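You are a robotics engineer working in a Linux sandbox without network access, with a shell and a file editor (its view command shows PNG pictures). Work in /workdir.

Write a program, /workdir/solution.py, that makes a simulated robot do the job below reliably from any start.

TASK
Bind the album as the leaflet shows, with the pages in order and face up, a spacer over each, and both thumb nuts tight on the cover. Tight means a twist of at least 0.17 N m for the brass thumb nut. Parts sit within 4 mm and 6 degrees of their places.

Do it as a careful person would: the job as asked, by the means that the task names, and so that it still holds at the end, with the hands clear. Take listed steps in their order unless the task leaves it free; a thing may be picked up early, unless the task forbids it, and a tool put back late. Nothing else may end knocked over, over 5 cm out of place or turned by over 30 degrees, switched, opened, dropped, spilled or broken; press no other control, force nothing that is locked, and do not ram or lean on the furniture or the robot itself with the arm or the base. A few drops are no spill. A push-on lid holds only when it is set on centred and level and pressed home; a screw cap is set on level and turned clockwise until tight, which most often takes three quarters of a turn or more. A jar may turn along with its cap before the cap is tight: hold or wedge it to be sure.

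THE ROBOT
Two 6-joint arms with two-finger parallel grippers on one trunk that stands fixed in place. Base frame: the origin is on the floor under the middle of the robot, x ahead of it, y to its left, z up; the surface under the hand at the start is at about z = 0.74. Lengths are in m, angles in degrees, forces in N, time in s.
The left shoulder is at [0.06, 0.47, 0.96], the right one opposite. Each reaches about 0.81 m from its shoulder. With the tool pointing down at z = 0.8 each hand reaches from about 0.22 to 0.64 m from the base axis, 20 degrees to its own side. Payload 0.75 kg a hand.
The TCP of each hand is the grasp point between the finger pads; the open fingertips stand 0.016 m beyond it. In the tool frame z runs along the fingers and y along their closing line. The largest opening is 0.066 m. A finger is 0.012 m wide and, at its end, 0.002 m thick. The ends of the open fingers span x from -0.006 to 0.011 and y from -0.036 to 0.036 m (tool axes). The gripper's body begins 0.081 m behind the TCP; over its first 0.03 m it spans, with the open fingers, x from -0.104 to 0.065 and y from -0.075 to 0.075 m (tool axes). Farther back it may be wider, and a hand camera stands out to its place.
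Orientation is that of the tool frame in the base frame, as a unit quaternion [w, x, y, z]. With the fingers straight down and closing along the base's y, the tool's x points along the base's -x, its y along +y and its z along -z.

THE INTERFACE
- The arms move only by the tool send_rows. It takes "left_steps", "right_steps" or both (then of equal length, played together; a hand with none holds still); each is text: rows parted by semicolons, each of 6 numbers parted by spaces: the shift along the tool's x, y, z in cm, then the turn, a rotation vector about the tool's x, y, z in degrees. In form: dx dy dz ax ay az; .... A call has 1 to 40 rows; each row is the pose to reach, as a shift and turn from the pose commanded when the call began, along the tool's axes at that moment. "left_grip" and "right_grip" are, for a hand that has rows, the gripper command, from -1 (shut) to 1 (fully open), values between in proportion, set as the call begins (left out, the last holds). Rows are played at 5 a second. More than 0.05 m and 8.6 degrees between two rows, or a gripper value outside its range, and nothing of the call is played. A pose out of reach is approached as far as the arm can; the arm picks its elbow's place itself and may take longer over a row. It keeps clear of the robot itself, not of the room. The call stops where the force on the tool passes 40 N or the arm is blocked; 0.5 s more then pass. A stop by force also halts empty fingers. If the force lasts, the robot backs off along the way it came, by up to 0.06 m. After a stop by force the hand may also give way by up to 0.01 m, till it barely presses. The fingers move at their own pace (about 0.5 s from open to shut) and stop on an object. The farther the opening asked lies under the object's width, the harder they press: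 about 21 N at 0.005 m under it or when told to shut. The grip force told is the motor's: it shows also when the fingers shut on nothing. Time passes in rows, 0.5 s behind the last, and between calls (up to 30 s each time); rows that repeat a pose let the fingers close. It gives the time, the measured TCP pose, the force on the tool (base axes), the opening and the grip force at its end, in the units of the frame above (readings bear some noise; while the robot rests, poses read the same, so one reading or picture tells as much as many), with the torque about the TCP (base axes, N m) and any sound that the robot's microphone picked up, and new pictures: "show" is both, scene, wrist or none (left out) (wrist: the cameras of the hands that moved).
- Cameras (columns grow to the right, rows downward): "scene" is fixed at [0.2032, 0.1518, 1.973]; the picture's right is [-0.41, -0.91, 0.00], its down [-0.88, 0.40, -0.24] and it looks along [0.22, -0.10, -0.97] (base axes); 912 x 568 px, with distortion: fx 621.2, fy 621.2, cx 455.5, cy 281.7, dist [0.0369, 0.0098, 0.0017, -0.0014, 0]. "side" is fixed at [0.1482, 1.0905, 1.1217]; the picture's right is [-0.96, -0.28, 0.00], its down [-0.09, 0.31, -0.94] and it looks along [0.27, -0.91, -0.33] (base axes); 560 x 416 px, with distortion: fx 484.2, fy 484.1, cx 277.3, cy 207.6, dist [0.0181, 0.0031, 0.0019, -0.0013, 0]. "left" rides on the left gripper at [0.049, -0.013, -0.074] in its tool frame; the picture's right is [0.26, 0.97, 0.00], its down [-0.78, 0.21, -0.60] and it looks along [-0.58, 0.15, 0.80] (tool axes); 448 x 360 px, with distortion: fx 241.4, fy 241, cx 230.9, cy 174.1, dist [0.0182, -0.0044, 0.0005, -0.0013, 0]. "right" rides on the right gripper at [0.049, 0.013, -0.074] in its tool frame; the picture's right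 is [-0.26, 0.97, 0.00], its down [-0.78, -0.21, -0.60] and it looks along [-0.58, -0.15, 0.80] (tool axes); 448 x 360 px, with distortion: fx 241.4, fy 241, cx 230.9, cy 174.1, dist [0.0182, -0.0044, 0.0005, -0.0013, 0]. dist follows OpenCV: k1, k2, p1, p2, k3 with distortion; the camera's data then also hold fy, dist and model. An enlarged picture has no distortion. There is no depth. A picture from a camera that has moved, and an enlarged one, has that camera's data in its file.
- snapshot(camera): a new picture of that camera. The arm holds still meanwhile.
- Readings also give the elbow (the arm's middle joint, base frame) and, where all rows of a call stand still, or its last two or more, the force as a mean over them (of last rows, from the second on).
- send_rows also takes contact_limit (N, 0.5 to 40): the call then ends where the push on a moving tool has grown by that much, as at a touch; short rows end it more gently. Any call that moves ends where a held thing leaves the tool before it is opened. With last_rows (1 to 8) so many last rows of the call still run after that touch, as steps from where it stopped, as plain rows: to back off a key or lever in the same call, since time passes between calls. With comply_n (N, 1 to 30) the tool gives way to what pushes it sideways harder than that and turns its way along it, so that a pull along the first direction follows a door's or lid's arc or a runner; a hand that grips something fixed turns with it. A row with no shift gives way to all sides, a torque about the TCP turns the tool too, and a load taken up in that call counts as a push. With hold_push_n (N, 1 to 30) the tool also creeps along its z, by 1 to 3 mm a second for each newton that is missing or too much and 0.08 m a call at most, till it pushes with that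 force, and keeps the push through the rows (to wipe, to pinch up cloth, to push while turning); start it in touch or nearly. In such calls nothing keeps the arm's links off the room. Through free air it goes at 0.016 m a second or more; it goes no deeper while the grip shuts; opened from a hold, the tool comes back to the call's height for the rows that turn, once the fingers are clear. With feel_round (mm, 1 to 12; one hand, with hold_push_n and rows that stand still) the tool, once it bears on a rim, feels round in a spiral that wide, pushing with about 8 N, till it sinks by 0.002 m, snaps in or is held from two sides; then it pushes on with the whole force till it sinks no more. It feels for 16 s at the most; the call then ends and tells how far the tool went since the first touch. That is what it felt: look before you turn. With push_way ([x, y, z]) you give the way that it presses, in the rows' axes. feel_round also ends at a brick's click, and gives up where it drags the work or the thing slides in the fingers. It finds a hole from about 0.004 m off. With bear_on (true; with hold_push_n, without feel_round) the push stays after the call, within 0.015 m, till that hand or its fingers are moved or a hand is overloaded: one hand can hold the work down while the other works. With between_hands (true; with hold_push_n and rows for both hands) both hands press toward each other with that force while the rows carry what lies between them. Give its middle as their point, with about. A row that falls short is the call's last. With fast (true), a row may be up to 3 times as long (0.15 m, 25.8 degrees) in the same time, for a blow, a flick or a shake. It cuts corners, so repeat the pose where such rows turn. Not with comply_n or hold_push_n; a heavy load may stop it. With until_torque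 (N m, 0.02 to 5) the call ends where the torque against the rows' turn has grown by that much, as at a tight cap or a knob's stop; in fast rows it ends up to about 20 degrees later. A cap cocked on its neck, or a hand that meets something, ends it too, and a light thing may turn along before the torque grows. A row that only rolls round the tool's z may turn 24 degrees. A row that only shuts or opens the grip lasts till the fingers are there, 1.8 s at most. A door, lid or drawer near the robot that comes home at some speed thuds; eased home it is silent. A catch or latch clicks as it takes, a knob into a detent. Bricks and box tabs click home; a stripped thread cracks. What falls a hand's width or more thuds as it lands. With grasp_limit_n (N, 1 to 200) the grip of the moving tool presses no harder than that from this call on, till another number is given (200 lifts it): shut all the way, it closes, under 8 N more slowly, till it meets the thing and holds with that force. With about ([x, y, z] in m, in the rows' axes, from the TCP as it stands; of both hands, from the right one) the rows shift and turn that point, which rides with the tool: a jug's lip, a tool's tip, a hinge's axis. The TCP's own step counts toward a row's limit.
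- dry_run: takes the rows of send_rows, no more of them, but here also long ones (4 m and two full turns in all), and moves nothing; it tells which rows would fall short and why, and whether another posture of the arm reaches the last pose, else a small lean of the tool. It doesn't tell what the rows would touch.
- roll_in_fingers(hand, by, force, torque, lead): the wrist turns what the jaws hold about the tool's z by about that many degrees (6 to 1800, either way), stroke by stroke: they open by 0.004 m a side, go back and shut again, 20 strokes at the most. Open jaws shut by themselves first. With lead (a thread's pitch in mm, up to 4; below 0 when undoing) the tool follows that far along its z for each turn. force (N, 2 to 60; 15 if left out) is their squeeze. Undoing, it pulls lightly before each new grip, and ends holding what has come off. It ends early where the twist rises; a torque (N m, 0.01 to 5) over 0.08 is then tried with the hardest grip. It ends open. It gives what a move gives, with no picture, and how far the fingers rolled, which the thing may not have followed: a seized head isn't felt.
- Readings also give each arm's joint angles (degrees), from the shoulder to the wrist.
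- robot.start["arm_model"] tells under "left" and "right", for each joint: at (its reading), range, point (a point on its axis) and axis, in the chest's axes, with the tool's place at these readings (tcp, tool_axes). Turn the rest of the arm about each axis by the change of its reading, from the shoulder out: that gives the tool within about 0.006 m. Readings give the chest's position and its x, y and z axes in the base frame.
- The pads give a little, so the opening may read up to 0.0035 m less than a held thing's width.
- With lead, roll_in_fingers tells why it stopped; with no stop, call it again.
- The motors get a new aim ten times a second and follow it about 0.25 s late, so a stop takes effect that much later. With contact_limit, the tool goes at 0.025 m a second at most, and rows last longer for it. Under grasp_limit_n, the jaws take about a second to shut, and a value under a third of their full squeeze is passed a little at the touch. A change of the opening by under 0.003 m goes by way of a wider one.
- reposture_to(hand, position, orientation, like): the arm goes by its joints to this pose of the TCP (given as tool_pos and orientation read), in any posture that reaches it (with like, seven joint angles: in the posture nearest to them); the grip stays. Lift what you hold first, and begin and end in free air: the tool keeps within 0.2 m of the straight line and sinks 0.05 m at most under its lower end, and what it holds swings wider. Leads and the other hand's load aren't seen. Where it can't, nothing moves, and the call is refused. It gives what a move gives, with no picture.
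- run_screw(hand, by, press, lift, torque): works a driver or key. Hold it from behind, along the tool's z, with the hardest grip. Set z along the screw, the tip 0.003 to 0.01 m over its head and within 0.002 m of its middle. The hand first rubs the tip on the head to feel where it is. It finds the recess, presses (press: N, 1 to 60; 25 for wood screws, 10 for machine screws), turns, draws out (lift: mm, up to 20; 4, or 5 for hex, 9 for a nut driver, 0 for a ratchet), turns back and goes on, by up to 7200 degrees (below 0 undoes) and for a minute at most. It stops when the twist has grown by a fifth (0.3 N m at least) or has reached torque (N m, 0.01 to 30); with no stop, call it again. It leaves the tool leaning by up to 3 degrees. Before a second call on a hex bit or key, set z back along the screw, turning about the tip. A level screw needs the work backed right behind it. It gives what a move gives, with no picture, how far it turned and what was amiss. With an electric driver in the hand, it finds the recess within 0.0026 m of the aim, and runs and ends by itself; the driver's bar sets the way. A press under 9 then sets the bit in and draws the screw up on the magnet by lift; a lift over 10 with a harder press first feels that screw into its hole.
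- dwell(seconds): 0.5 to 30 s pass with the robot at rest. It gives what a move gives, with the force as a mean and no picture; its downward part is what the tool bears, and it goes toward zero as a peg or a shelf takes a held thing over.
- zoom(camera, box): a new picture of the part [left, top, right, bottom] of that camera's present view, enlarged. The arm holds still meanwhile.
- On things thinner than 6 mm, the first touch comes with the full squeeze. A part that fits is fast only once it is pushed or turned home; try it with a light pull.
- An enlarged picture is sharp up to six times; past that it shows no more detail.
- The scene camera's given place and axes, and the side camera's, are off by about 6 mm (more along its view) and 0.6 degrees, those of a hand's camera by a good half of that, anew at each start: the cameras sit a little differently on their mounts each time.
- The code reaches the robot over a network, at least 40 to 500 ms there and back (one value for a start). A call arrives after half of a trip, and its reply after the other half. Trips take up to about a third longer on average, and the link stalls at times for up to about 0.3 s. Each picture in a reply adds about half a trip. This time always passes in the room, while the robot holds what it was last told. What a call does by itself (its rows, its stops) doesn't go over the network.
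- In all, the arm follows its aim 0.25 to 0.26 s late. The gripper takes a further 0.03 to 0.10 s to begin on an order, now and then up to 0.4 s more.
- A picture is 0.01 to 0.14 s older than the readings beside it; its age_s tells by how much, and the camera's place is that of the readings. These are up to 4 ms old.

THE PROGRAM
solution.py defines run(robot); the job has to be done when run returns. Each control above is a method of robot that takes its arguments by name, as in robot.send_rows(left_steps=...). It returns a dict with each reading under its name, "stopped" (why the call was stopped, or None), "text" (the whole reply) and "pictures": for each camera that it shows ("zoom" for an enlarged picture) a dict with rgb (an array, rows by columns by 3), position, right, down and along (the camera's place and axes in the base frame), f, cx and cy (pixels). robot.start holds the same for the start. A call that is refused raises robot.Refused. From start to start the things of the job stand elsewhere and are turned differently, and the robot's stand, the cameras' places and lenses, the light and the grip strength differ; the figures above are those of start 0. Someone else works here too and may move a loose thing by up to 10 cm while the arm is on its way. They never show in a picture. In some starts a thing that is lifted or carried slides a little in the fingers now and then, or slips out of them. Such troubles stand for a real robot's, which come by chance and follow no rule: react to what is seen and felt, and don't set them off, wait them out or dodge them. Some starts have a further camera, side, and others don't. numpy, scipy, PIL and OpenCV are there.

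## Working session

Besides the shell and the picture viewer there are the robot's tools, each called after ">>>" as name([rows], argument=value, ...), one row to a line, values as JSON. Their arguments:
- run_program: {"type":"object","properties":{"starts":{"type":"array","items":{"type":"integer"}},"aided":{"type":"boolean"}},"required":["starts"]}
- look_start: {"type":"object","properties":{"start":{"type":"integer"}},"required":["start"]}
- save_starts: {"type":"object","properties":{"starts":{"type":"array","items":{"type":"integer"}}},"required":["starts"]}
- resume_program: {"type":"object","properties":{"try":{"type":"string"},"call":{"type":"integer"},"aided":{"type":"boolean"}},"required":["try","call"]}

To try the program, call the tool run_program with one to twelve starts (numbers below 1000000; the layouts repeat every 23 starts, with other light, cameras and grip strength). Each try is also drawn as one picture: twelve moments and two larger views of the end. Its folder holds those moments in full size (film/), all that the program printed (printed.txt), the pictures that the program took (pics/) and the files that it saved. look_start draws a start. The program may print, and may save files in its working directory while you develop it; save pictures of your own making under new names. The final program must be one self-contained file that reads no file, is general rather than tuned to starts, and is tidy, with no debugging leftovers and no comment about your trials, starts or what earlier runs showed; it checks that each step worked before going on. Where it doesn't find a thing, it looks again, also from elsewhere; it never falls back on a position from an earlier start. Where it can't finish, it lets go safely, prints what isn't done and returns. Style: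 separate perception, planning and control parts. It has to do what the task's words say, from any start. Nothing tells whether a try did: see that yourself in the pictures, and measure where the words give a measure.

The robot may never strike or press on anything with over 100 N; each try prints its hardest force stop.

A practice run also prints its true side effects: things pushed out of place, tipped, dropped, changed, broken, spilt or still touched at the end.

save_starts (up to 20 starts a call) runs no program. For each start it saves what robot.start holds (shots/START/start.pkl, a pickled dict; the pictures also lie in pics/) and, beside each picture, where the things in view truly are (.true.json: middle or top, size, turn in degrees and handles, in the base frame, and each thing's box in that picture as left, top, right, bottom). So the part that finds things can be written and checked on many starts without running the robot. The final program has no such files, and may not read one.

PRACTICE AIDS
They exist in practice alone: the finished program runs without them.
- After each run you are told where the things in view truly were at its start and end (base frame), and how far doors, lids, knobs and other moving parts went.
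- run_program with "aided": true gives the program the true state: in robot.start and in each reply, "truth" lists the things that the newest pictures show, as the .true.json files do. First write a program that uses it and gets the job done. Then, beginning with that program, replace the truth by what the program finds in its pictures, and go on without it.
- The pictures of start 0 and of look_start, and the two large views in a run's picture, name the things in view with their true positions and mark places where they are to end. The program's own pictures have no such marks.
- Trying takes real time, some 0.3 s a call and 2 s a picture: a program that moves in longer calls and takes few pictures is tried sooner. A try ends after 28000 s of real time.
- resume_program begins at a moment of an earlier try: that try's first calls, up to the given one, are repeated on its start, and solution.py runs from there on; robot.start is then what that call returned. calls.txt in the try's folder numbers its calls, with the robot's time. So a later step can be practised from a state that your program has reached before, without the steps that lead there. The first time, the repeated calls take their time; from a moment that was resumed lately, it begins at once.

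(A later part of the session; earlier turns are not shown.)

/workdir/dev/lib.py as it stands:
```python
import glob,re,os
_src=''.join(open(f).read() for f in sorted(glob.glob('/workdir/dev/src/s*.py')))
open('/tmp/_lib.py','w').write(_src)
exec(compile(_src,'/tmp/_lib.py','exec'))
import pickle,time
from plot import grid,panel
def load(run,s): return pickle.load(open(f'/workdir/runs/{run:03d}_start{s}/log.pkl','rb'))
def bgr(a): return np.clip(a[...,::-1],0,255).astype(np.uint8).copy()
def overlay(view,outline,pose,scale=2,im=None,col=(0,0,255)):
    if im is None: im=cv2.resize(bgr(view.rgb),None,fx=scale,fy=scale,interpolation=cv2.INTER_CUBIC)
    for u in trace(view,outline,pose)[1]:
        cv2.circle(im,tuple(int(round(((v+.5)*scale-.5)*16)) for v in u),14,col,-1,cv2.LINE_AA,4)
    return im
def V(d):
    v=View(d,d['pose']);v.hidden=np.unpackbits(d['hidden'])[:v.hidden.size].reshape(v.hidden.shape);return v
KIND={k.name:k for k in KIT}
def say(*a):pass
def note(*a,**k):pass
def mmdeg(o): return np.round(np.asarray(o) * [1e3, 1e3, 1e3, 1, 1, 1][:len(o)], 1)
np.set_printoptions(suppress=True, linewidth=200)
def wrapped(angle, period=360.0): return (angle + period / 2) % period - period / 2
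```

>>> run_program(starts=[147,148,149,150,152,154,157,158,159,160,161,162], aided=true)

```text
start 147: the program ran to its end; ended at 1952 s after 839 calls; force stops 0; side effects: none; picture: runs/053_start147/film.png
truly, at the start (base frame, m): album back middle [0.535, 0.029, 0.777], turned 7.0 degrees; orange album page middle [0.399, 0.228, 0.745], turned -89.0 degrees; album spacer middle [0.683, -0.123, 0.744], turned 139.0 degrees; green album page middle [0.406, -0.178, 0.745], turned -179.0 degrees; album spacer middle [0.631, -0.476, 0.744], turned 133.0 degrees; purple album page middle [0.602, 0.459, 0.745], turned -134.0 degrees; album spacer middle [0.685, -0.205, 0.744], turned -92.0 degrees; yellow album page middle [0.417, 0.422, 0.745], turned -102.0 degrees; album spacer middle [0.604, -0.273, 0.744], turned -111.0 degrees; pink album page middle [0.609, 0.244, 0.745], turned -115.0 degrees; album spacer middle [0.743, -0.384, 0.744], turned -110.0 degrees; album cover middle [0.403, -0.358, 0.747], turned -91.0 degrees; brass thumb nut middle [0.359, -0.049, 0.746], turned 4.0 degrees; brass thumb nut middle [0.38, 0.018, 0.746], turned 130.0 degrees
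truly, at the end (base frame, m): album back middle [0.4, -0.306, 0.777], turned -91.0 degrees; orange album page middle [0.4, -0.313, 0.75], turned -91.0 degrees; album spacer middle [0.401, -0.245, 0.795], turned -91.0 degrees; green album page middle [0.4, -0.313, 0.761], turned -91.0 degrees; album spacer middle [0.401, -0.244, 0.751], turned 90.0 degrees; purple album page middle [0.4, -0.313, 0.772], turned -91.0 degrees; album spacer middle [0.4, -0.245, 0.773], turned 89.0 degrees; yellow album page middle [0.399, -0.313, 0.783], turned -91.0 degrees; album spacer middle [0.4, -0.245, 0.762], turned 89.0 degrees; pink album page middle [0.399, -0.313, 0.794], turned -91.0 degrees; album spacer middle [0.4, -0.244, 0.784], turned 89.0 degrees; album cover middle [0.4, -0.306, 0.807], turned -91.0 degrees; brass thumb nut middle [0.369, -0.244, 0.811], turned -171.0 degrees; brass thumb nut middle [0.433, -0.244, 0.811], turned 142.0 degrees
While setting out the back: the right arm was stopped in row 18 (right hand): the held thing left the tool; the commanded pose is now the measured one
While fastening a nut: the nut is not where it was
While fastening a nut: the right arm was sent out of reach
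While fastening a nut: the nut is not on its post
While checking a nut: the nut is not on its post
While checking a nut: the nut is not on its post
The album is bound.

start 148: the program ran to its end; ended at 1653 s after 733 calls; force stops 0; side effects: none; picture: runs/053_start148/film.png
truly, at the start (base frame, m): album back middle [0.566, 0.02, 0.777], turned 3.0 degrees; orange album page middle [0.384, 0.192, 0.745], turned -80.0 degrees; album spacer middle [0.632, -0.159, 0.744], turned 178.0 degrees; green album page middle [0.346, -0.172, 0.745], turned -97.0 degrees; album spacer middle [0.536, -0.32, 0.744], turned -92.0 degrees; purple album page middle [0.582, 0.502, 0.745], turned -48.0 degrees; album spacer middle [0.405, 0.033, 0.744], turned 146.0 degrees; yellow album page middle [0.363, 0.453, 0.745], turned -77.0 degrees; album spacer middle [0.559, -0.441, 0.744], turned -92.0 degrees; pink album page middle [0.567, 0.201, 0.745], turned 15.0 degrees; album spacer middle [0.565, -0.136, 0.744], turned 165.0 degrees; album cover middle [0.341, -0.374, 0.747], turned -92.0 degrees; brass thumb nut middle [0.499, -0.121, 0.746], turned -175.0 degrees; brass thumb nut middle [0.336, -0.056, 0.746], turned -177.0 degrees
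truly, at the end (base frame, m): album back middle [0.466, -0.332, 0.777], turned -95.0 degrees; orange album page middle [0.467, -0.339, 0.75], turned -95.0 degrees; album spacer middle [0.472, -0.271, 0.795], turned 84.0 degrees; green album page middle [0.464, -0.338, 0.761], turned -96.0 degrees; album spacer middle [0.471, -0.27, 0.762], turned 84.0 degrees; purple album page middle [0.464, -0.338, 0.772], turned -96.0 degrees; album spacer middle [0.472, -0.27, 0.751], turned -95.0 degrees; yellow album page middle [0.465, -0.339, 0.783], turned -96.0 degrees; album spacer middle [0.472, -0.271, 0.773], turned 84.0 degrees; pink album page middle [0.466, -0.338, 0.794], turned -95.0 degrees; album spacer middle [0.472, -0.27, 0.784], turned -96.0 degrees; album cover middle [0.466, -0.332, 0.807], turned -96.0 degrees; brass thumb nut middle [0.504, -0.273, 0.811], turned 139.0 degrees; brass thumb nut middle [0.44, -0.267, 0.81], turned -31.0 degrees
While checking a nut: the album is not where it was
The album is bound.

start 149: the program ran to its end; ended at 1986 s after 745 calls; force stops 0; side effects: none; picture: runs/053_start149/film.png
truly, at the start (base frame, m): album back middle [0.526, 0.157, 0.777], turned 140.0 degrees; orange album page middle [0.369, 0.358, 0.745], turned -83.0 degrees; album spacer middle [0.492, -0.012, 0.744], turned -12.0 degrees; green album page middle [0.344, -0.07, 0.745], turned -87.0 degrees; album spacer middle [0.626, -0.28, 0.744], turned 91.0 degrees; purple album page middle [0.562, 0.593, 0.745], turned 133.0 degrees; album spacer middle [0.555, -0.1, 0.744], turned 94.0 degrees; yellow album page middle [0.347, 0.62, 0.745], turned 77.0 degrees; album spacer middle [0.59, -0.168, 0.744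], turned -74.0 degrees; pink album page middle [0.588, 0.368, 0.745], turned 143.0 degrees; album spacer middle [0.499, -0.254, 0.744], turned -99.0 degrees; album cover middle [0.365, -0.298, 0.747], turned 96.0 degrees; brass thumb nut middle [0.304, 0.231, 0.746], turned 35.0 degrees; brass thumb nut middle [0.39, 0.112, 0.746], turned 104.0 degrees
truly, at the end (base frame, m): album back middle [0.343, -0.246, 0.777], turned -85.0 degrees; orange album page middle [0.343, -0.252, 0.75], turned -85.0 degrees; album spacer middle [0.338, -0.183, 0.773], turned 95.0 degrees; green album page middle [0.343, -0.252, 0.761], turned -85.0 degrees; album spacer middle [0.338, -0.184, 0.762], turned -85.0 degrees; purple album page middle [0.344, -0.253, 0.772], turned -85.0 degrees; album spacer middle [0.337, -0.184, 0.784], turned -85.0 degrees; yellow album page middle [0.343, -0.252, 0.783], turned -85.0 degrees; album spacer middle [0.337, -0.184, 0.795], turned 95.0 degrees; pink album page middle [0.344, -0.252, 0.794], turned -85.0 degrees; album spacer middle [0.338, -0.184, 0.751], turned 95.0 degrees; album cover middle [0.343, -0.245, 0.807], turned -85.0 degrees; brass thumb nut middle [0.37, -0.181, 0.811], turned -24.0 degrees; brass thumb nut middle [0.306, -0.187, 0.811], turned 37.0 degrees
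While threading the orange page: the orange page does not lie on the stack
The album is bound.

start 150: the program ran to its end; ended at 1611 s after 637 calls; force stops 0; side effects: none; picture: runs/053_start150/film.png
truly, at the start (base frame, m): album back middle [0.492, -0.018, 0.777], turned -91.0 degrees; orange album page middle [0.36, 0.201, 0.745], turned -2.0 degrees; album spacer middle [0.349, 0.041, 0.744], turned -97.0 degrees; green album page middle [0.369, -0.262, 0.745], turned -105.0 degrees; album spacer middle [0.613, -0.261, 0.744], turned -108.0 degrees; purple album page middle [0.613, 0.384, 0.745], turned -133.0 degrees; album spacer middle [0.618, -0.407, 0.744], turned -118.0 degrees; yellow album page middle [0.375, 0.384, 0.745], turned -90.0 degrees; album spacer middle [0.519, -0.19, 0.744], turned 93.0 degrees; pink album page middle [0.535, 0.173, 0.745], turned -96.0 degrees; album spacer middle [0.513, -0.544, 0.744], turned 174.0 degrees; album cover middle [0.37, -0.541, 0.747], turned -107.0 degrees; brass thumb nut middle [0.39, -0.045, 0.746], turned -147.0 degrees; brass thumb nut middle [0.311, 0.096, 0.746], turned -170.0 degrees
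truly, at the end (base frame, m): album back middle [0.38, -0.255, 0.777], turned -81.0 degrees; orange album page middle [0.381, -0.261, 0.75], turned -80.0 degrees; album spacer middle [0.37, -0.194, 0.784], turned 99.0 degrees; green album page middle [0.38, -0.261, 0.761], turned -81.0 degrees; album spacer middle [0.369, -0.193, 0.795], turned 99.0 degrees; purple album page middle [0.38, -0.262, 0.772], turned -81.0 degrees; album spacer middle [0.37, -0.193, 0.773], turned 99.0 degrees; yellow album page middle [0.38, -0.262, 0.783], turned -81.0 degrees; album spacer middle [0.37, -0.193, 0.762], turned -80.0 degrees; pink album page middle [0.38, -0.261, 0.794], turned -81.0 degrees; album spacer middle [0.37, -0.194, 0.751], turned -80.0 degrees; album cover middle [0.379, -0.254, 0.807], turned -81.0 degrees; brass thumb nut middle [0.338, -0.199, 0.811], turned 92.0 degrees; brass thumb nut middle [0.401, -0.189, 0.811], turned 151.0 degrees
While threading the orange page: the nut is not where it was
The album is bound.

start 152: the program ran to its end; ended at 1664 s after 665 calls; force stops 0; side effects: none; picture: runs/053_start152/film.png
truly, at the start (base frame, m): album back middle [0.48, -0.039, 0.777], turned 89.0 degrees; orange album page middle [0.361, 0.153, 0.745], turned -104.0 degrees; album spacer middle [0.483, -0.199, 0.744], turned 177.0 degrees; green album page middle [0.39, -0.266, 0.745], turned -84.0 degrees; album spacer middle [0.629, -0.064, 0.744], turned -21.0 degrees; purple album page middle [0.679, 0.396, 0.745], turned 115.0 degrees; album spacer middle [0.632, -0.193, 0.744], turned 114.0 degrees; yellow album page middle [0.398, 0.365, 0.745], turned -79.0 degrees; album spacer middle [0.543, -0.354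, 0.744], turned -123.0 degrees; pink album page middle [0.522, 0.171, 0.745], turned 85.0 degrees; album spacer middle [0.667, -0.446, 0.744], turned 80.0 degrees; album cover middle [0.387, -0.485, 0.747], turned -9.0 degrees; brass thumb nut middle [0.312, 0.015, 0.746], turned 165.0 degrees; brass thumb nut middle [0.309, -0.032, 0.746], turned -1.0 degrees
truly, at the end (base frame, m): album back middle [0.379, -0.262, 0.777], turned -91.0 degrees; orange album page middle [0.378, -0.268, 0.75], turned -91.0 degrees; album spacer middle [0.379, -0.2, 0.751], turned 89.0 degrees; green album page middle [0.378, -0.268, 0.761], turned -90.0 degrees; album spacer middle [0.379, -0.199, 0.795], turned 89.0 degrees; purple album page middle [0.378, -0.268, 0.772], turned -90.0 degrees; album spacer middle [0.38, -0.199, 0.784], turned -91.0 degrees; yellow album page middle [0.378, -0.268, 0.783], turned -91.0 degrees; album spacer middle [0.379, -0.199, 0.762], turned 90.0 degrees; pink album page middle [0.379, -0.269, 0.794], turned -91.0 degrees; album spacer middle [0.379, -0.199, 0.773], turned -91.0 degrees; album cover middle [0.378, -0.261, 0.807], turned -91.0 degrees; brass thumb nut middle [0.412, -0.2, 0.811], turned 64.0 degrees; brass thumb nut middle [0.348, -0.199, 0.811], turned -71.0 degrees
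While threading the orange page: the left arm was stopped in row 10 (left hand): the held thing left the tool; the commanded pose is now the measured one
While threading the green page: the right arm was stopped in row 5 (right hand): the held thing left the tool; the commanded pose is now the measured one
The album is bound.

start 154: the program ran to its end; ended at 1681 s after 685 calls; force stops 0; side effects: none; picture: runs/053_start154/film.png
truly, at the start (base frame, m): album back middle [0.492, 0.068, 0.777], turned -177.0 degrees; orange album page middle [0.349, 0.315, 0.745], turned -94.0 degrees; album spacer middle [0.47, 0.173, 0.744], turned 108.0 degrees; green album page middle [0.353, -0.094, 0.745], turned -92.0 degrees; album spacer middle [0.353, 0.072, 0.744], turned -13.0 degrees; purple album page middle [0.496, 0.459, 0.745], turned 94.0 degrees; album spacer middle [0.64, -0.09, 0.744], turned -116.0 degrees; yellow album page middle [0.304, 0.521, 0.745], turned -88.0 degrees; album spacer middle [0.576, -0.195, 0.744], turned 139.0 degrees; pink album page middle [0.52, 0.286, 0.745], turned -167.0 degrees; album spacer middle [0.502, -0.325, 0.744], turned -109.0 degrees; album cover middle [0.308, -0.289, 0.747], turned -90.0 degrees; brass thumb nut middle [0.367, 0.189, 0.746], turned 4.0 degrees; brass thumb nut middle [0.272, 0.061, 0.746], turned -3.0 degrees
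truly, at the end (base frame, m): album back middle [0.444, -0.299, 0.777], turned -90.0 degrees; orange album page middle [0.445, -0.305, 0.75], turned -90.0 degrees; album spacer middle [0.445, -0.236, 0.795], turned -90.0 degrees; green album page middle [0.444, -0.305, 0.761], turned -90.0 degrees; album spacer middle [0.445, -0.236, 0.773], turned 90.0 degrees; purple album page middle [0.444, -0.305, 0.772], turned -90.0 degrees; album spacer middle [0.445, -0.237, 0.784], turned 89.0 degrees; yellow album page middle [0.443, -0.305, 0.783], turned -91.0 degrees; album spacer middle [0.445, -0.237, 0.762], turned -90.0 degrees; pink album page middle [0.444, -0.305, 0.794], turned -90.0 degrees; album spacer middle [0.445, -0.236, 0.751], turned -90.0 degrees; album cover middle [0.443, -0.299, 0.807], turned -91.0 degrees; brass thumb nut middle [0.476, -0.237, 0.811], turned -71.0 degrees; brass thumb nut middle [0.412, -0.237, 0.811], turned -76.0 degrees
The album is bound.

start 157: the program ran to its end; ended at 1580 s after 710 calls; force stops 0; side effects: none; picture: runs/053_start157/film.png
truly, at the start (base frame, m): album back middle [0.512, 0.068, 0.777], turned 79.0 degrees; orange album page middle [0.296, 0.256, 0.745], turned -86.0 degrees; album spacer middle [0.503, -0.076, 0.744], turned -96.0 degrees; green album page middle [0.309, -0.167, 0.745], turned -89.0 degrees; album spacer middle [0.461, -0.14, 0.744], turned -102.0 degrees; purple album page middle [0.559, 0.51, 0.745], turned -102.0 degrees; album spacer middle [0.591, -0.385, 0.744], turned 110.0 degrees; yellow album page middle [0.306, 0.554, 0.745], turned 74.0 degrees; album spacer middle [0.486, -0.26, 0.744], turned -93.0 degrees; pink album page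 middle [0.508, 0.284, 0.745], turned -94.0 degrees; album spacer middle [0.472, -0.322, 0.744], turned -90.0 degrees; album cover middle [0.325, -0.357, 0.747], turned -76.0 degrees; brass thumb nut middle [0.385, 0.025, 0.746], turned -127.0 degrees; brass thumb nut middle [0.414, -0.045, 0.746], turned 177.0 degrees
truly, at the end (base frame, m): album back middle [0.355, -0.253, 0.777], turned -87.0 degrees; orange album page middle [0.356, -0.26, 0.75], turned -87.0 degrees; album spacer middle [0.352, -0.191, 0.784], turned 93.0 degrees; green album page middle [0.355, -0.259, 0.761], turned -87.0 degrees; album spacer middle [0.352, -0.191, 0.795], turned 93.0 degrees; purple album page middle [0.355, -0.26, 0.772], turned -87.0 degrees; album spacer middle [0.351, -0.191, 0.751], turned -87.0 degrees; yellow album page middle [0.354, -0.26, 0.783], turned -88.0 degrees; album spacer middle [0.352, -0.192, 0.773], turned 93.0 degrees; pink album page middle [0.354, -0.26, 0.794], turned -87.0 degrees; album spacer middle [0.351, -0.192, 0.762], turned 93.0 degrees; album cover middle [0.355, -0.253, 0.807], turned -87.0 degrees; brass thumb nut middle [0.384, -0.19, 0.811], turned 112.0 degrees; brass thumb nut middle [0.32, -0.193, 0.811], turned 114.0 degrees
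While threading the orange page: the left arm was stopped in row 8 (left hand): the held thing left the tool; the commanded pose is now the measured one
While threading the green page: the right arm was stopped in row 17 (right hand): the held thing left the tool; the commanded pose is now the measured one
The album is bound.

start 158: the program ran to its end; ended at 1601 s after 640 calls; force stops 0; side effects: none; picture: runs/053_start158/film.png
truly, at the start (base frame, m): album back middle [0.537, 0.092, 0.777], turned 179.0 degrees; orange album page middle [0.306, 0.253, 0.745], turned -85.0 degrees; album spacer middle [0.647, -0.168, 0.744], turned -72.0 degrees; green album page middle [0.301, -0.088, 0.745], turned -96.0 degrees; album spacer middle [0.523, -0.093, 0.744], turned -63.0 degrees; purple album page middle [0.524, 0.51, 0.745], turned -55.0 degrees; album spacer middle [0.443, -0.222, 0.744], turned 88.0 degrees; yellow album page middle [0.322, 0.448, 0.745], turned -94.0 degrees; album spacer middle [0.561, -0.443, 0.744], turned 22.0 degrees; pink album page middle [0.473, 0.273, 0.745], turned -86.0 degrees; album spacer middle [0.427, -0.316, 0.744], turned -18.0 degrees; album cover middle [0.292, -0.336, 0.747], turned -91.0 degrees; brass thumb nut middle [0.575, 0.234, 0.746], turned -16.0 degrees; brass thumb nut middle [0.435, -0.045, 0.746], turned -173.0 degrees
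truly, at the end (base frame, m): album back middle [0.469, -0.286, 0.777], turned -61.0 degrees; orange album page middle [0.473, -0.291, 0.75], turned -61.0 degrees; album spacer middle [0.44, -0.231, 0.795], turned 119.0 degrees; green album page middle [0.473, -0.292, 0.761], turned -61.0 degrees; album spacer middle [0.439, -0.232, 0.762], turned 119.0 degrees; purple album page middle [0.473, -0.292, 0.772], turned -61.0 degrees; album spacer middle [0.439, -0.231, 0.784], turned 119.0 degrees; yellow album page middle [0.473, -0.292, 0.783], turned -61.0 degrees; album spacer middle [0.439, -0.232, 0.751], turned -61.0 degrees; pink album page middle [0.472, -0.291, 0.794], turned -61.0 degrees; album spacer middle [0.44, -0.231, 0.773], turned -61.0 degrees; album cover middle [0.47, -0.286, 0.807], turned -61.0 degrees; brass thumb nut middle [0.468, -0.216, 0.811], turned -51.0 degrees; brass thumb nut middle [0.412, -0.247, 0.811], turned -173.0 degrees
The album is bound.

start 159: the program ran to its end; ended at 1789 s after 652 calls; force stops 0; side effects: none; picture: runs/053_start159/film.png
truly, at the start (base frame, m): album back middle [0.428, 0.137, 0.777], turned -92.0 degrees; orange album page middle [0.255, 0.282, 0.745], turned -87.0 degrees; album spacer middle [0.409, -0.001, 0.744], turned 50.0 degrees; green album page middle [0.243, -0.107, 0.745], turned -94.0 degrees; album spacer middle [0.362, -0.157, 0.744], turned -9.0 degrees; purple album page middle [0.486, 0.513, 0.745], turned -90.0 degrees; album spacer middle [0.494, -0.058, 0.744], turned -171.0 degrees; yellow album page middle [0.262, 0.51, 0.745], turned -104.0 degrees; album spacer middle [0.567, -0.208, 0.744], turned 112.0 degrees; pink album page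 middle [0.417, 0.319, 0.745], turned -92.0 degrees; album spacer middle [0.525, -0.325, 0.744], turned -87.0 degrees; album cover middle [0.328, -0.322, 0.747], turned -102.0 degrees; brass thumb nut middle [0.296, 0.121, 0.746], turned 82.0 degrees; brass thumb nut middle [0.535, 0.032, 0.746], turned -109.0 degrees
truly, at the end (base frame, m): album back middle [0.378, -0.309, 0.777], turned -90.0 degrees; orange album page middle [0.379, -0.315, 0.75], turned -90.0 degrees; album spacer middle [0.378, -0.247, 0.762], turned -90.0 degrees; green album page middle [0.378, -0.316, 0.761], turned -90.0 degrees; album spacer middle [0.379, -0.247, 0.751], turned 90.0 degrees; purple album page middle [0.378, -0.316, 0.772], turned -90.0 degrees; album spacer middle [0.378, -0.246, 0.795], turned 90.0 degrees; yellow album page middle [0.376, -0.315, 0.783], turned -91.0 degrees; album spacer middle [0.378, -0.247, 0.773], turned -90.0 degrees; pink album page middle [0.378, -0.315, 0.794], turned -90.0 degrees; album spacer middle [0.379, -0.247, 0.784], turned 89.0 degrees; album cover middle [0.377, -0.309, 0.807], turned -91.0 degrees; brass thumb nut middle [0.346, -0.247, 0.811], turned 22.0 degrees; brass thumb nut middle [0.41, -0.247, 0.811], turned 158.0 degrees
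The album is bound.

start 160: the program ran to its end; ended at 1483 s after 651 calls; force stops 0; side effects: none; picture: runs/053_start160/film.png
truly, at the start (base frame, m): album back middle [0.432, 0.03, 0.777], turned -90.0 degrees; orange album page middle [0.302, 0.216, 0.745], turned -86.0 degrees; album spacer middle [0.565, -0.034, 0.744], turned 3.0 degrees; green album page middle [0.318, -0.142, 0.745], turned -171.0 degrees; album spacer middle [0.565, -0.188, 0.744], turned -111.0 degrees; purple album page middle [0.517, 0.524, 0.745], turned -97.0 degrees; album spacer middle [0.399, -0.249, 0.744], turned -80.0 degrees; yellow album page middle [0.319, 0.494, 0.745], turned 91.0 degrees; album spacer middle [0.562, -0.27, 0.744], turned -95.0 degrees; pink album page middle [0.503, 0.274, 0.745], turned -39.0 degrees; album spacer middle [0.522, -0.386, 0.744], turned -11.0 degrees; album cover middle [0.305, -0.372, 0.747], turned -88.0 degrees; brass thumb nut middle [0.33, 0.013, 0.746], turned 42.0 degrees; brass thumb nut middle [0.442, -0.116, 0.746], turned -20.0 degrees
truly, at the end (base frame, m): album back middle [0.413, -0.3, 0.777], turned -78.0 degrees; orange album page middle [0.415, -0.306, 0.75], turned -78.0 degrees; album spacer middle [0.401, -0.239, 0.795], turned -78.0 degrees; green album page middle [0.414, -0.307, 0.761], turned -78.0 degrees; album spacer middle [0.4, -0.239, 0.784], turned 102.0 degrees; purple album page middle [0.414, -0.307, 0.772], turned -78.0 degrees; album spacer middle [0.401, -0.239, 0.762], turned -78.0 degrees; yellow album page middle [0.415, -0.306, 0.783], turned -78.0 degrees; album spacer middle [0.4, -0.24, 0.773], turned 102.0 degrees; pink album page middle [0.415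, -0.306, 0.794], turned -78.0 degrees; album spacer middle [0.401, -0.239, 0.751], turned 102.0 degrees; album cover middle [0.413, -0.3, 0.807], turned -78.0 degrees; brass thumb nut middle [0.432, -0.233, 0.811], turned -69.0 degrees; brass thumb nut middle [0.369, -0.247, 0.811], turned -63.0 degrees
The album is bound.

start 161: the program ran to its end; ended at 1526 s after 656 calls; force stops 0; side effects: none; picture: runs/053_start161/film.png
truly, at the start (base frame, m): album back middle [0.606, 0.064, 0.777], turned -14.0 degrees; orange album page middle [0.383, 0.334, 0.745], turned -85.0 degrees; album spacer middle [0.483, -0.057, 0.744], turned -172.0 degrees; green album page middle [0.362, -0.054, 0.745], turned 100.0 degrees; album spacer middle [0.647, -0.265, 0.744], turned 130.0 degrees; purple album page middle [0.585, 0.5, 0.745], turned 74.0 degrees; album spacer middle [0.614, -0.433, 0.744], turned 30.0 degrees; yellow album page middle [0.368, 0.534, 0.745], turned -68.0 degrees; album spacer middle [0.512, -0.235, 0.744], turned 72.0 degrees; pink album page middle [0.609, 0.259, 0.745], turned -48.0 degrees; album spacer middle [0.475, -0.414, 0.744], turned -43.0 degrees; album cover middle [0.35, -0.297, 0.747], turned -90.0 degrees; brass thumb nut middle [0.446, 0.068, 0.746], turned -165.0 degrees; brass thumb nut middle [0.535, -0.153, 0.746], turned -19.0 degrees
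truly, at the end (base frame, m): album back middle [0.372, -0.271, 0.777], turned -85.0 degrees; orange album page middle [0.373, -0.278, 0.75], turned -85.0 degrees; album spacer middle [0.367, -0.21, 0.784], turned 94.0 degrees; green album page middle [0.372, -0.278, 0.761], turned -85.0 degrees; album spacer middle [0.367, -0.21, 0.795], turned -85.0 degrees; purple album page middle [0.373, -0.278, 0.772], turned -85.0 degrees; album spacer middle [0.366, -0.21, 0.773], turned -86.0 degrees; yellow album page middle [0.372, -0.278, 0.783], turned -86.0 degrees; album spacer middle [0.367, -0.209, 0.762], turned -85.0 degrees; pink album page middle [0.374, -0.278, 0.794], turned -85.0 degrees; album spacer middle [0.367, -0.21, 0.751], turned 95.0 degrees; album cover middle [0.372, -0.271, 0.807], turned -85.0 degrees; brass thumb nut middle [0.399, -0.207, 0.811], turned 64.0 degrees; brass thumb nut middle [0.335, -0.212, 0.811], turned -64.0 degrees
While threading the cover: the right arm was stopped in row 8 (right hand): the held thing left the tool; the commanded pose is now the measured one
While fastening a nut: the right arm was stopped in row 8 (right hand): the held thing left the tool; the commanded pose is now the measured one
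The album is bound.

start 162: the program ran to its end; ended at 1926 s after 787 calls; force stops 0; side effects: none; picture: runs/053_start162/film.png
truly, at the start (base frame, m): album back middle [0.481, 0.025, 0.777], turned -110.0 degrees; orange album page middle [0.316, 0.152, 0.745], turned 99.0 degrees; album spacer middle [0.47, -0.1, 0.744], turned -95.0 degrees; green album page middle [0.331, -0.167, 0.745], turned -90.0 degrees; album spacer middle [0.551, -0.184, 0.744], turned -67.0 degrees; purple album page middle [0.54, 0.465, 0.745], turned 2.0 degrees; album spacer middle [0.477, -0.253, 0.744], turned -89.0 degrees; yellow album page middle [0.291, 0.391, 0.745], turned -89.0 degrees; album spacer middle [0.51, -0.367, 0.744], turned -124.0 degrees; pink album page middle [0.463, 0.233, 0.745], turned -98.0 degrees; album spacer middle [0.545, -0.493, 0.744], turned -83.0 degrees; album cover middle [0.3, -0.381, 0.747], turned -87.0 degrees; brass thumb nut middle [0.228, -0.158, 0.746], turned 28.0 degrees; brass thumb nut middle [0.345, -0.023, 0.746], turned -93.0 degrees; album leaflet middle [0.742, 0.138, 0.873], turned -75.0 degrees
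truly, at the end (base frame, m): album back middle [0.464, -0.334, 0.777], turned -46.0 degrees; orange album page middle [0.469, -0.337, 0.75], turned -46.0 degrees; album spacer middle [0.422, -0.288, 0.751], turned 134.0 degrees; green album page middle [0.468, -0.338, 0.761], turned -46.0 degrees; album spacer middle [0.422, -0.288, 0.795], turned 134.0 degrees; purple album page middle [0.469, -0.338, 0.772], turned -46.0 degrees; album spacer middle [0.422, -0.288, 0.762], turned 134.0 degrees; yellow album page middle [0.469, -0.338, 0.783], turned -46.0 degrees; album spacer middle [0.422, -0.288, 0.784], turned 134.0 degrees; pink album page middle [0.469, -0.338, 0.794], turned -46.0 degrees; album spacer middle [0.422, -0.288, 0.773], turned 134.0 degrees; album cover middle [0.464, -0.333, 0.807], turned -46.0 degrees; brass thumb nut middle [0.444, -0.267, 0.811], turned 79.0 degrees; brass thumb nut middle [0.398, -0.311, 0.811], turned -142.0 degrees
While setting out the back: the spacer is not where it was
While threading the purple page: the left arm was stopped in row 4 (left hand): the held thing left the tool; the commanded pose is now the measured one
While fastening a nut: the fingers missed the nut
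The album is bound.
```

```bash
cd /workdir; ls; ls dev dev/src dev/old; wc -l dev/src/*; cat dev/final.sh; cat dev/build.sh
```

```text
dev
pics
runs
shots
solution.py
start0
dev:
a12.py
a13.py
a14.py
a15.py
a16.py
a17.py
a18.py
a19.py
a20.py
a21.py
a22.py
a23.py
b1.py
b2.py
b3.py
b4.py
b5.py
b6.py
b7.py
b8.py
b9.py
build.sh
c1.py
c2.py
c3.py
d1.py
d2.py
d3.py
d4.py
d5.py
d6.py
d7.py
d8.py
d9.py
devlog.py
e1.py
e2.py
e3.py
e4.py
e5.py
e6.py
e7.py
e8.py
e9.py
ed.py
explib.py
f1.py
f2.py
f3.py
f4.py
f5.py
final.sh
g1.py
g2.py
g3.py
g4.py
g5.py
g6.py
g7.py
g8.py
g9.py
gridlib.py
h1.py
i1.py
i2.py
i3.py
i4.py
layouts.py
lib.py
old
plot.py
simplan.py
src
unused.py
x1.py
x10.py
x11.py
x12.py
x13.py
x14.py
x2.py
x3.py
x4.py
x5.py
x6.py
x7.py
x8.py
x9.py

dev/old:
final_046.py
src_039
src_041
src_043
src_048
src_053
src_a

dev/src:
s0_base.py
s1_parts.py
s2_vision.py
s3_find.py
s3x_sight.py
s4_plan.py
s5_arm.py
s6_job.py
s7_bind.py
s8_nuts.py
s9_main.py
   217 dev/src/s0_base.py
   176 dev/src/s1_parts.py
   245 dev/src/s2_vision.py
   204 dev/src/s3_find.py
   162 dev/src/s3x_sight.py
   341 dev/src/s4_plan.py
   185 dev/src/s5_arm.py
   308 dev/src/s6_job.py
   201 dev/src/s7_bind.py
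   176 dev/src/s8_nuts.py
    44 dev/src/s9_main.py
  2259 total
#!/bin/bash
cd /workdir && LC_ALL=C && cat $(ls dev/src/s*.py) | grep -v '# DEV$' > solution.py && python -c "import solution" && python dev/unused.py
#!/bin/bash
cd /workdir && LC_ALL=C && cat $(ls dev/src/s*.py) dev/devlog.py dev/$1 > solution.py && python -c "import solution" && (python -m pyflakes solution.py 2>/dev/null | grep -v redefinition | head)
```

```bash
cd /workdir/dev; python f5.py 53; for s in 147 148; do echo == $s; cat ../runs/053_start$s/say.txt | tail -60; done
```

```text
053_start147 F238:195 s9:0 F254:232 F73:0 s62:28 s!64:26 s22:1 s16:0 s22:0 s!63:0 F25:? s21:?
053_start148 F251:202 s27:5 F201:165 s52:18 s32:7 s38:0 s!63:37 F199:143 s12:1 s17:?
053_start149 F216:203 s6:6 F225:210 s11:7 s3:4 s17:6 s4:2 s17:?
053_start150 F210:208 s24:8 F176:183 s56:26 s35:14 s17:0 s4:0 s16:?
053_start152 F233:241 s14:9 F233:243 s11:7 s19:8 s14:2 s22:3 s15:?
053_start154 F214:197 s11:12 F205:186 s39:13 s8:6 s6:7 s12:4 s4:?
053_start157 F219:205 s13:13 F274:265 s10:2 s12:5 s11:2 s15:1 s10:?
053_start158 F215:201 s38:15 F144:161 s25:15 s13:2 s27:2 s17:3 s30:?
053_start159 F211:211 s18:19 F218:206 s7:8 s12:6 s9:5 s14:3 s9:?
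053_start160 F203:188 s44:19 F220:223 s9:10 s5:8 s7:1 s8:3 s9:?
053_start161 F228:216 s11:3 F235:229 s15:1 s10:6 s16:1 s14:4 s16:?
053_start162 F180:167 s13:10 F208:215 F23:23 s32:0 s!63:29 F27:1 s33:1 s35:1 s32:0 s29:1 F5:0 s36:?
== 147
[772]   miss [-1.2  0.2 -0.8  0.1 -0.1  0. ]
[773] regrip share 0.98 [ 0.  -0.2  0.1]
[773]   miss [ 1.5 -0.2  1.6 -0.   0.  -0. ]
[776] gripped 0.023
[778] stopped right stopped in row 7 (right hand): the torque grew by the amount asked; the commanded pose is now the measured one []
[778] stroke 0.24 True 22 [-1.5, -1.2, 10.5] 0.022 [0.06, 0.02, -0.06] z 70.2 -0.3 -2.6 -0.6
[779] CHECKPOINT checking a nut
[780] cover share 0.74 [ 1.2 -0.7  1.2  0.1 -0.2 -0.2]
[782] find nut share 0.97 [ 0.   0.8 63.5 -0.   0.  -0. ]
[783] regrip share 0.97 [-0.3  0.  -0.2]
[783]   miss [-0.6  0.4 17.  -0.1  0.3  0. ]
[784] regrip share 0.94 [ 0.1  0.1 -0.3]
[784]   miss [-2.1 -0.8 -1.3 -0.2  0.4  0. ]
[785] regrip share 0.93 [ 0.2  0.1 -0.3]
[785]   miss [ 0.6  0.2  0.6 -0.1 -0.  -0. ]
[787] gripped 0.0226
[789] stopped right stopped in row 6 (right hand): the torque grew by the amount asked; the commanded pose is now the measured one []
[789] stroke 0.24 True 16 [0.7, 2.3, 11.6] 0.0217 [0.09, -0.1, -0.06] z 72.2 -1.5 -4.3 -0.1
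[790] CHECKPOINT checking a nut
[791] cover share 0.82 [-0.2  1.2 -1.1 -0.2 -0.4  0.1]
[793] find nut share 0.99 [ 0.1  0.1 64.6 -0.  -0.  -0. ]
[794] regrip share 0.93 [-1.1 -0.9  0.1]
[794]   miss [-1.  -0.1 19.  -0.1  0.5 -0. ]
[795] regrip share 0.95 [0.2 0.3 0.1]
[795]   miss [-0.3 -0.5 -0.4  0.  -0.3 -0. ]
[797] gripped 0.023
[799] stopped right stopped in row 7 (right hand): the torque grew by the amount asked; the commanded pose is now the measured one []
[799] stroke 0.24 True 22 [1.1, 1.2, 10.5] 0.0219 [0.06, -0.06, -0.03] z 69.6 -0.5 -3.3 -0.3
[800] CHECKPOINT checking a nut
[801] cover share 0.75 [ 1.1 -1.3  1.1  0.  -0.1  0. ]
[803] find nut share 0.97 [ 0.   0.6 63.5 -0.  -0.  -0. ]
[804] regrip share 0.95 [-0.4  0.2 -0.2]
[804]   miss [-0.8  1.8 18.2 -0.   0.4  0. ]
[805] regrip share 0.95 [-0.1 -0.2 -0.3]
[805]   miss [-0.1  0.8  0.2 -0.   0.   0. ]
[807] gripped 0.0226
[809] stroke 0.24 False 63 [0.6, -0.5, 11.2] 0.0217 [0.01, -0.03, 0.38] z 72.0 -2.2 -7.2 5.1
[812] regrip share 0.98 [-0.4 -2.6 -0.3]
[812]   miss [-5.4  4.9 -0.5 -0.6  0.7  0. ]
[813] regrip share 0.92 [-0.2 -0.1 -0.3]
[813]   miss [ 0.2 -1.2  1.2  0.1 -0.1  0. ]
[814] regrip share 0.94 [ 0.2  0.3 -0.3]
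[814]   miss [ 1.3 -0.7 -0.3 -0.  -0.1 -0. ]
[817] gripped 0.0226
[819] stopped right stopped in row 3 (right hand): the torque grew by the amount asked; the commanded pose is now the measured one []
[819] stroke 0.12 True 25 [-3.0, -1.1, 10.5] 0.0 [0.09, -0.04, -0.04] z 70.2 -3.2 -5.5 0.1
[821] regrip share 0.28 [-1.3 -3.  -0. ]
[821] TROUBLE checking a nut the nut is not on its post 
[826] map album 0.77 [ 9.7 -6.  -0.7  0.   0.  -5.1]
[826] map 0 of 0 []
[827] cover share 0.67 [ 0.9  0.4  1.6 -0.1 -0.  -0. ]
[829] find nut share 0.97 [-0.   1.1 62.9 -0.   0.  -0. ]
[830] regrip share 0.91 [-0.3  0.  -0.2]
[830]   miss [ 0.4  0.4 20.3 -0.1 -0.1 -0. ]
[831] regrip share 0.86 [ 0.3  0.1 -0.3]
[831]   miss [-0.2  0.1  0.8 -0.3 -0.1 -0. ]
[833] gripped 0.0228
[835] stopped right stopped in row 7 (right hand): the torque grew by the amount asked; the commanded pose is now the measured one []
[835] stroke 0.24 True 21 [1.8, 0.5, 11.8] 0.0217 [0.08, -0.12, 0.0] z 73.2 -0.4 -3.1 -0.6
[839] real 2370.585510492325
== 148
[668]   miss [-1.5  0.8 17.6 -0.3  0.8  0. ]
[669] regrip share 0.92 [-0.2  0.3  0.2]
[669]   miss [ 0.7 -0.4 -0.1 -0.  -0.2 -0. ]
[671] gripped 0.023
[673] stopped right stopped in row 9 (right hand): the torque grew by the amount asked; the commanded pose is now the measured one []
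[673] stroke 0.24 True 32 [0.5, 0.5, 13.2] 0.0216 [0.02, 0.0, -0.14] z 69.4 -0.3 -4.6 1.6
[674] CHECKPOINT checking a nut
[675] cover share 0.78 [ 1.1 -1.3  1.9  0.1 -0.2 -0.4]
[677] find nut share 0.93 [-0.7  0.6 63.7 -0.   0.   0. ]
[678] regrip share 0.87 [-1.1 -0.2 -0.2]
[678]   miss [-1.7  1.9 18.7  0.2  0.6 -0. ]
[679] regrip share 0.90 [-0.   0.6 -0.2]
[679]   miss [ 1.6  0.2  1.8  0.  -0.3  0. ]
[680] regrip share 0.93 [-0.3 -0.1 -0.3]
[680]   miss [-1.8  0.3 -1.3 -0.1  0.4  0. ]
[683] gripped 0.0227
[685] stopped right stopped in row 11 (right hand): the torque grew by the amount asked; the commanded pose is now the measured one []
[685] stroke 0.24 True 38 [-0.8, -0.3, 13.3] 0.0218 [0.02, -0.15, 0.01] z 71.9 -0.7 -6.1 -0.3
[686] CHECKPOINT checking a nut
[687] cover share 0.72 [ 1.7  0.6 -1.9 -0.  -0.5 -0.1]
[689] find nut share 0.92 [-0.8 -1.  65.7  0.   0.  -0. ]
[690] regrip share 0.87 [-1.5 -1.2  0.1]
[690]   miss [ 0.8  0.2 18.2 -0.1  0.3  0. ]
[691] regrip share 0.94 [-0.2  0.2  0.3]
[691]   miss [-0.6 -1.4 -0.7 -0.1  0.3  0. ]
[692] regrip share 0.92 [-0.1  0.2  0.2]
[692]   miss [ 1.4  0.1  0.6  0.  -0.1  0. ]
[695] gripped 0.023
[697] stroke 0.24 False 63 [1.0, 0.6, 13.3] 0.0216 [0.07, 0.09, 0.07] z 69.0 -0.4 -5.2 5.7
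[700] regrip share 0.90 [-1.4 -0.9  0.2]
[700]   miss [-1.6  3.  -0.1 -0.3  0.3  0. ]
[701] regrip share 0.90 [0.  0.4 0.2]
[701]   miss [ 0.3 -0.1  1.2 -0.   0.1  0. ]
[702] regrip share 0.90 [ 0.3 -0.2  0.2]
[702]   miss [ 0.6 -1.  -0.  -0.1 -0.1 -0. ]
[705] gripped 0.023
[707] stopped right stopped in row 10 (right hand): the torque grew by the amount asked; the commanded pose is now the measured one []
[707] stroke 0.12 True 199 [-0.4, 0.0, 13.2] 0.023 [0.05, 0.02, -0.17] z 69.1 -0.7 -5.4 1.4
[709] regrip share 0.92 [-3.   2.2  0.3]
[709]   miss [ 4.5 -8.7 -0.4 -0.8  0.6  0. ]
[710] regrip share 0.94 [-0.2  0.5  0.2]
[710]   miss [-0.3  0.7 -0.6  0.2 -0.1  0. ]
[712] gripped 0.0221
[714] stopped right stopped in row 5 (right hand): the torque grew by the amount asked; the commanded pose is now the measured one []
[714] stroke 0.24 True 12 [-0.5, 0.2, 14.1] 0.0216 [0.13, -0.13, -0.12] z 69.0 -0.4 -2.4 0.1
[715] CHECKPOINT checking a nut
[716] cover share 0.33 [ -1.1  -6.1   1.4  -0.    0.  -11.4]
[716] TROUBLE checking a nut the album is not where it was 
[720] map album 0.73 [  1.3 -10.7   1.4   0.    0.  -22.1]
[720] map 0 of 0 []
[721] cover share 0.81 [ 1.3 -1.7  0.3 -0.1 -0.3  0. ]
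[723] find nut share 0.97 [-0.2  0.9 63.9 -0.  -0.   0. ]
[724] regrip share 0.88 [-1.1  0.1 -0.1]
[724]   miss [-2.  -2.1 19.3 -0.1  0.6  0. ]
[725] regrip share 0.88 [ 0.1  0.5 -0.2]
[725]   miss [ 0.3  0.8  0.7  0.1 -0.1  0. ]
[727] gripped 0.0218
[729] stopped right stopped in row 6 (right hand): the torque grew by the amount asked; the commanded pose is now the measured one []
[729] stroke 0.24 True 17 [2.3, 1.6, 11.5] 0.0216 [0.09, -0.16, 0.0] z 72.2 -0.4 -1.9 0.1
[733] real 2066.666416168213
```

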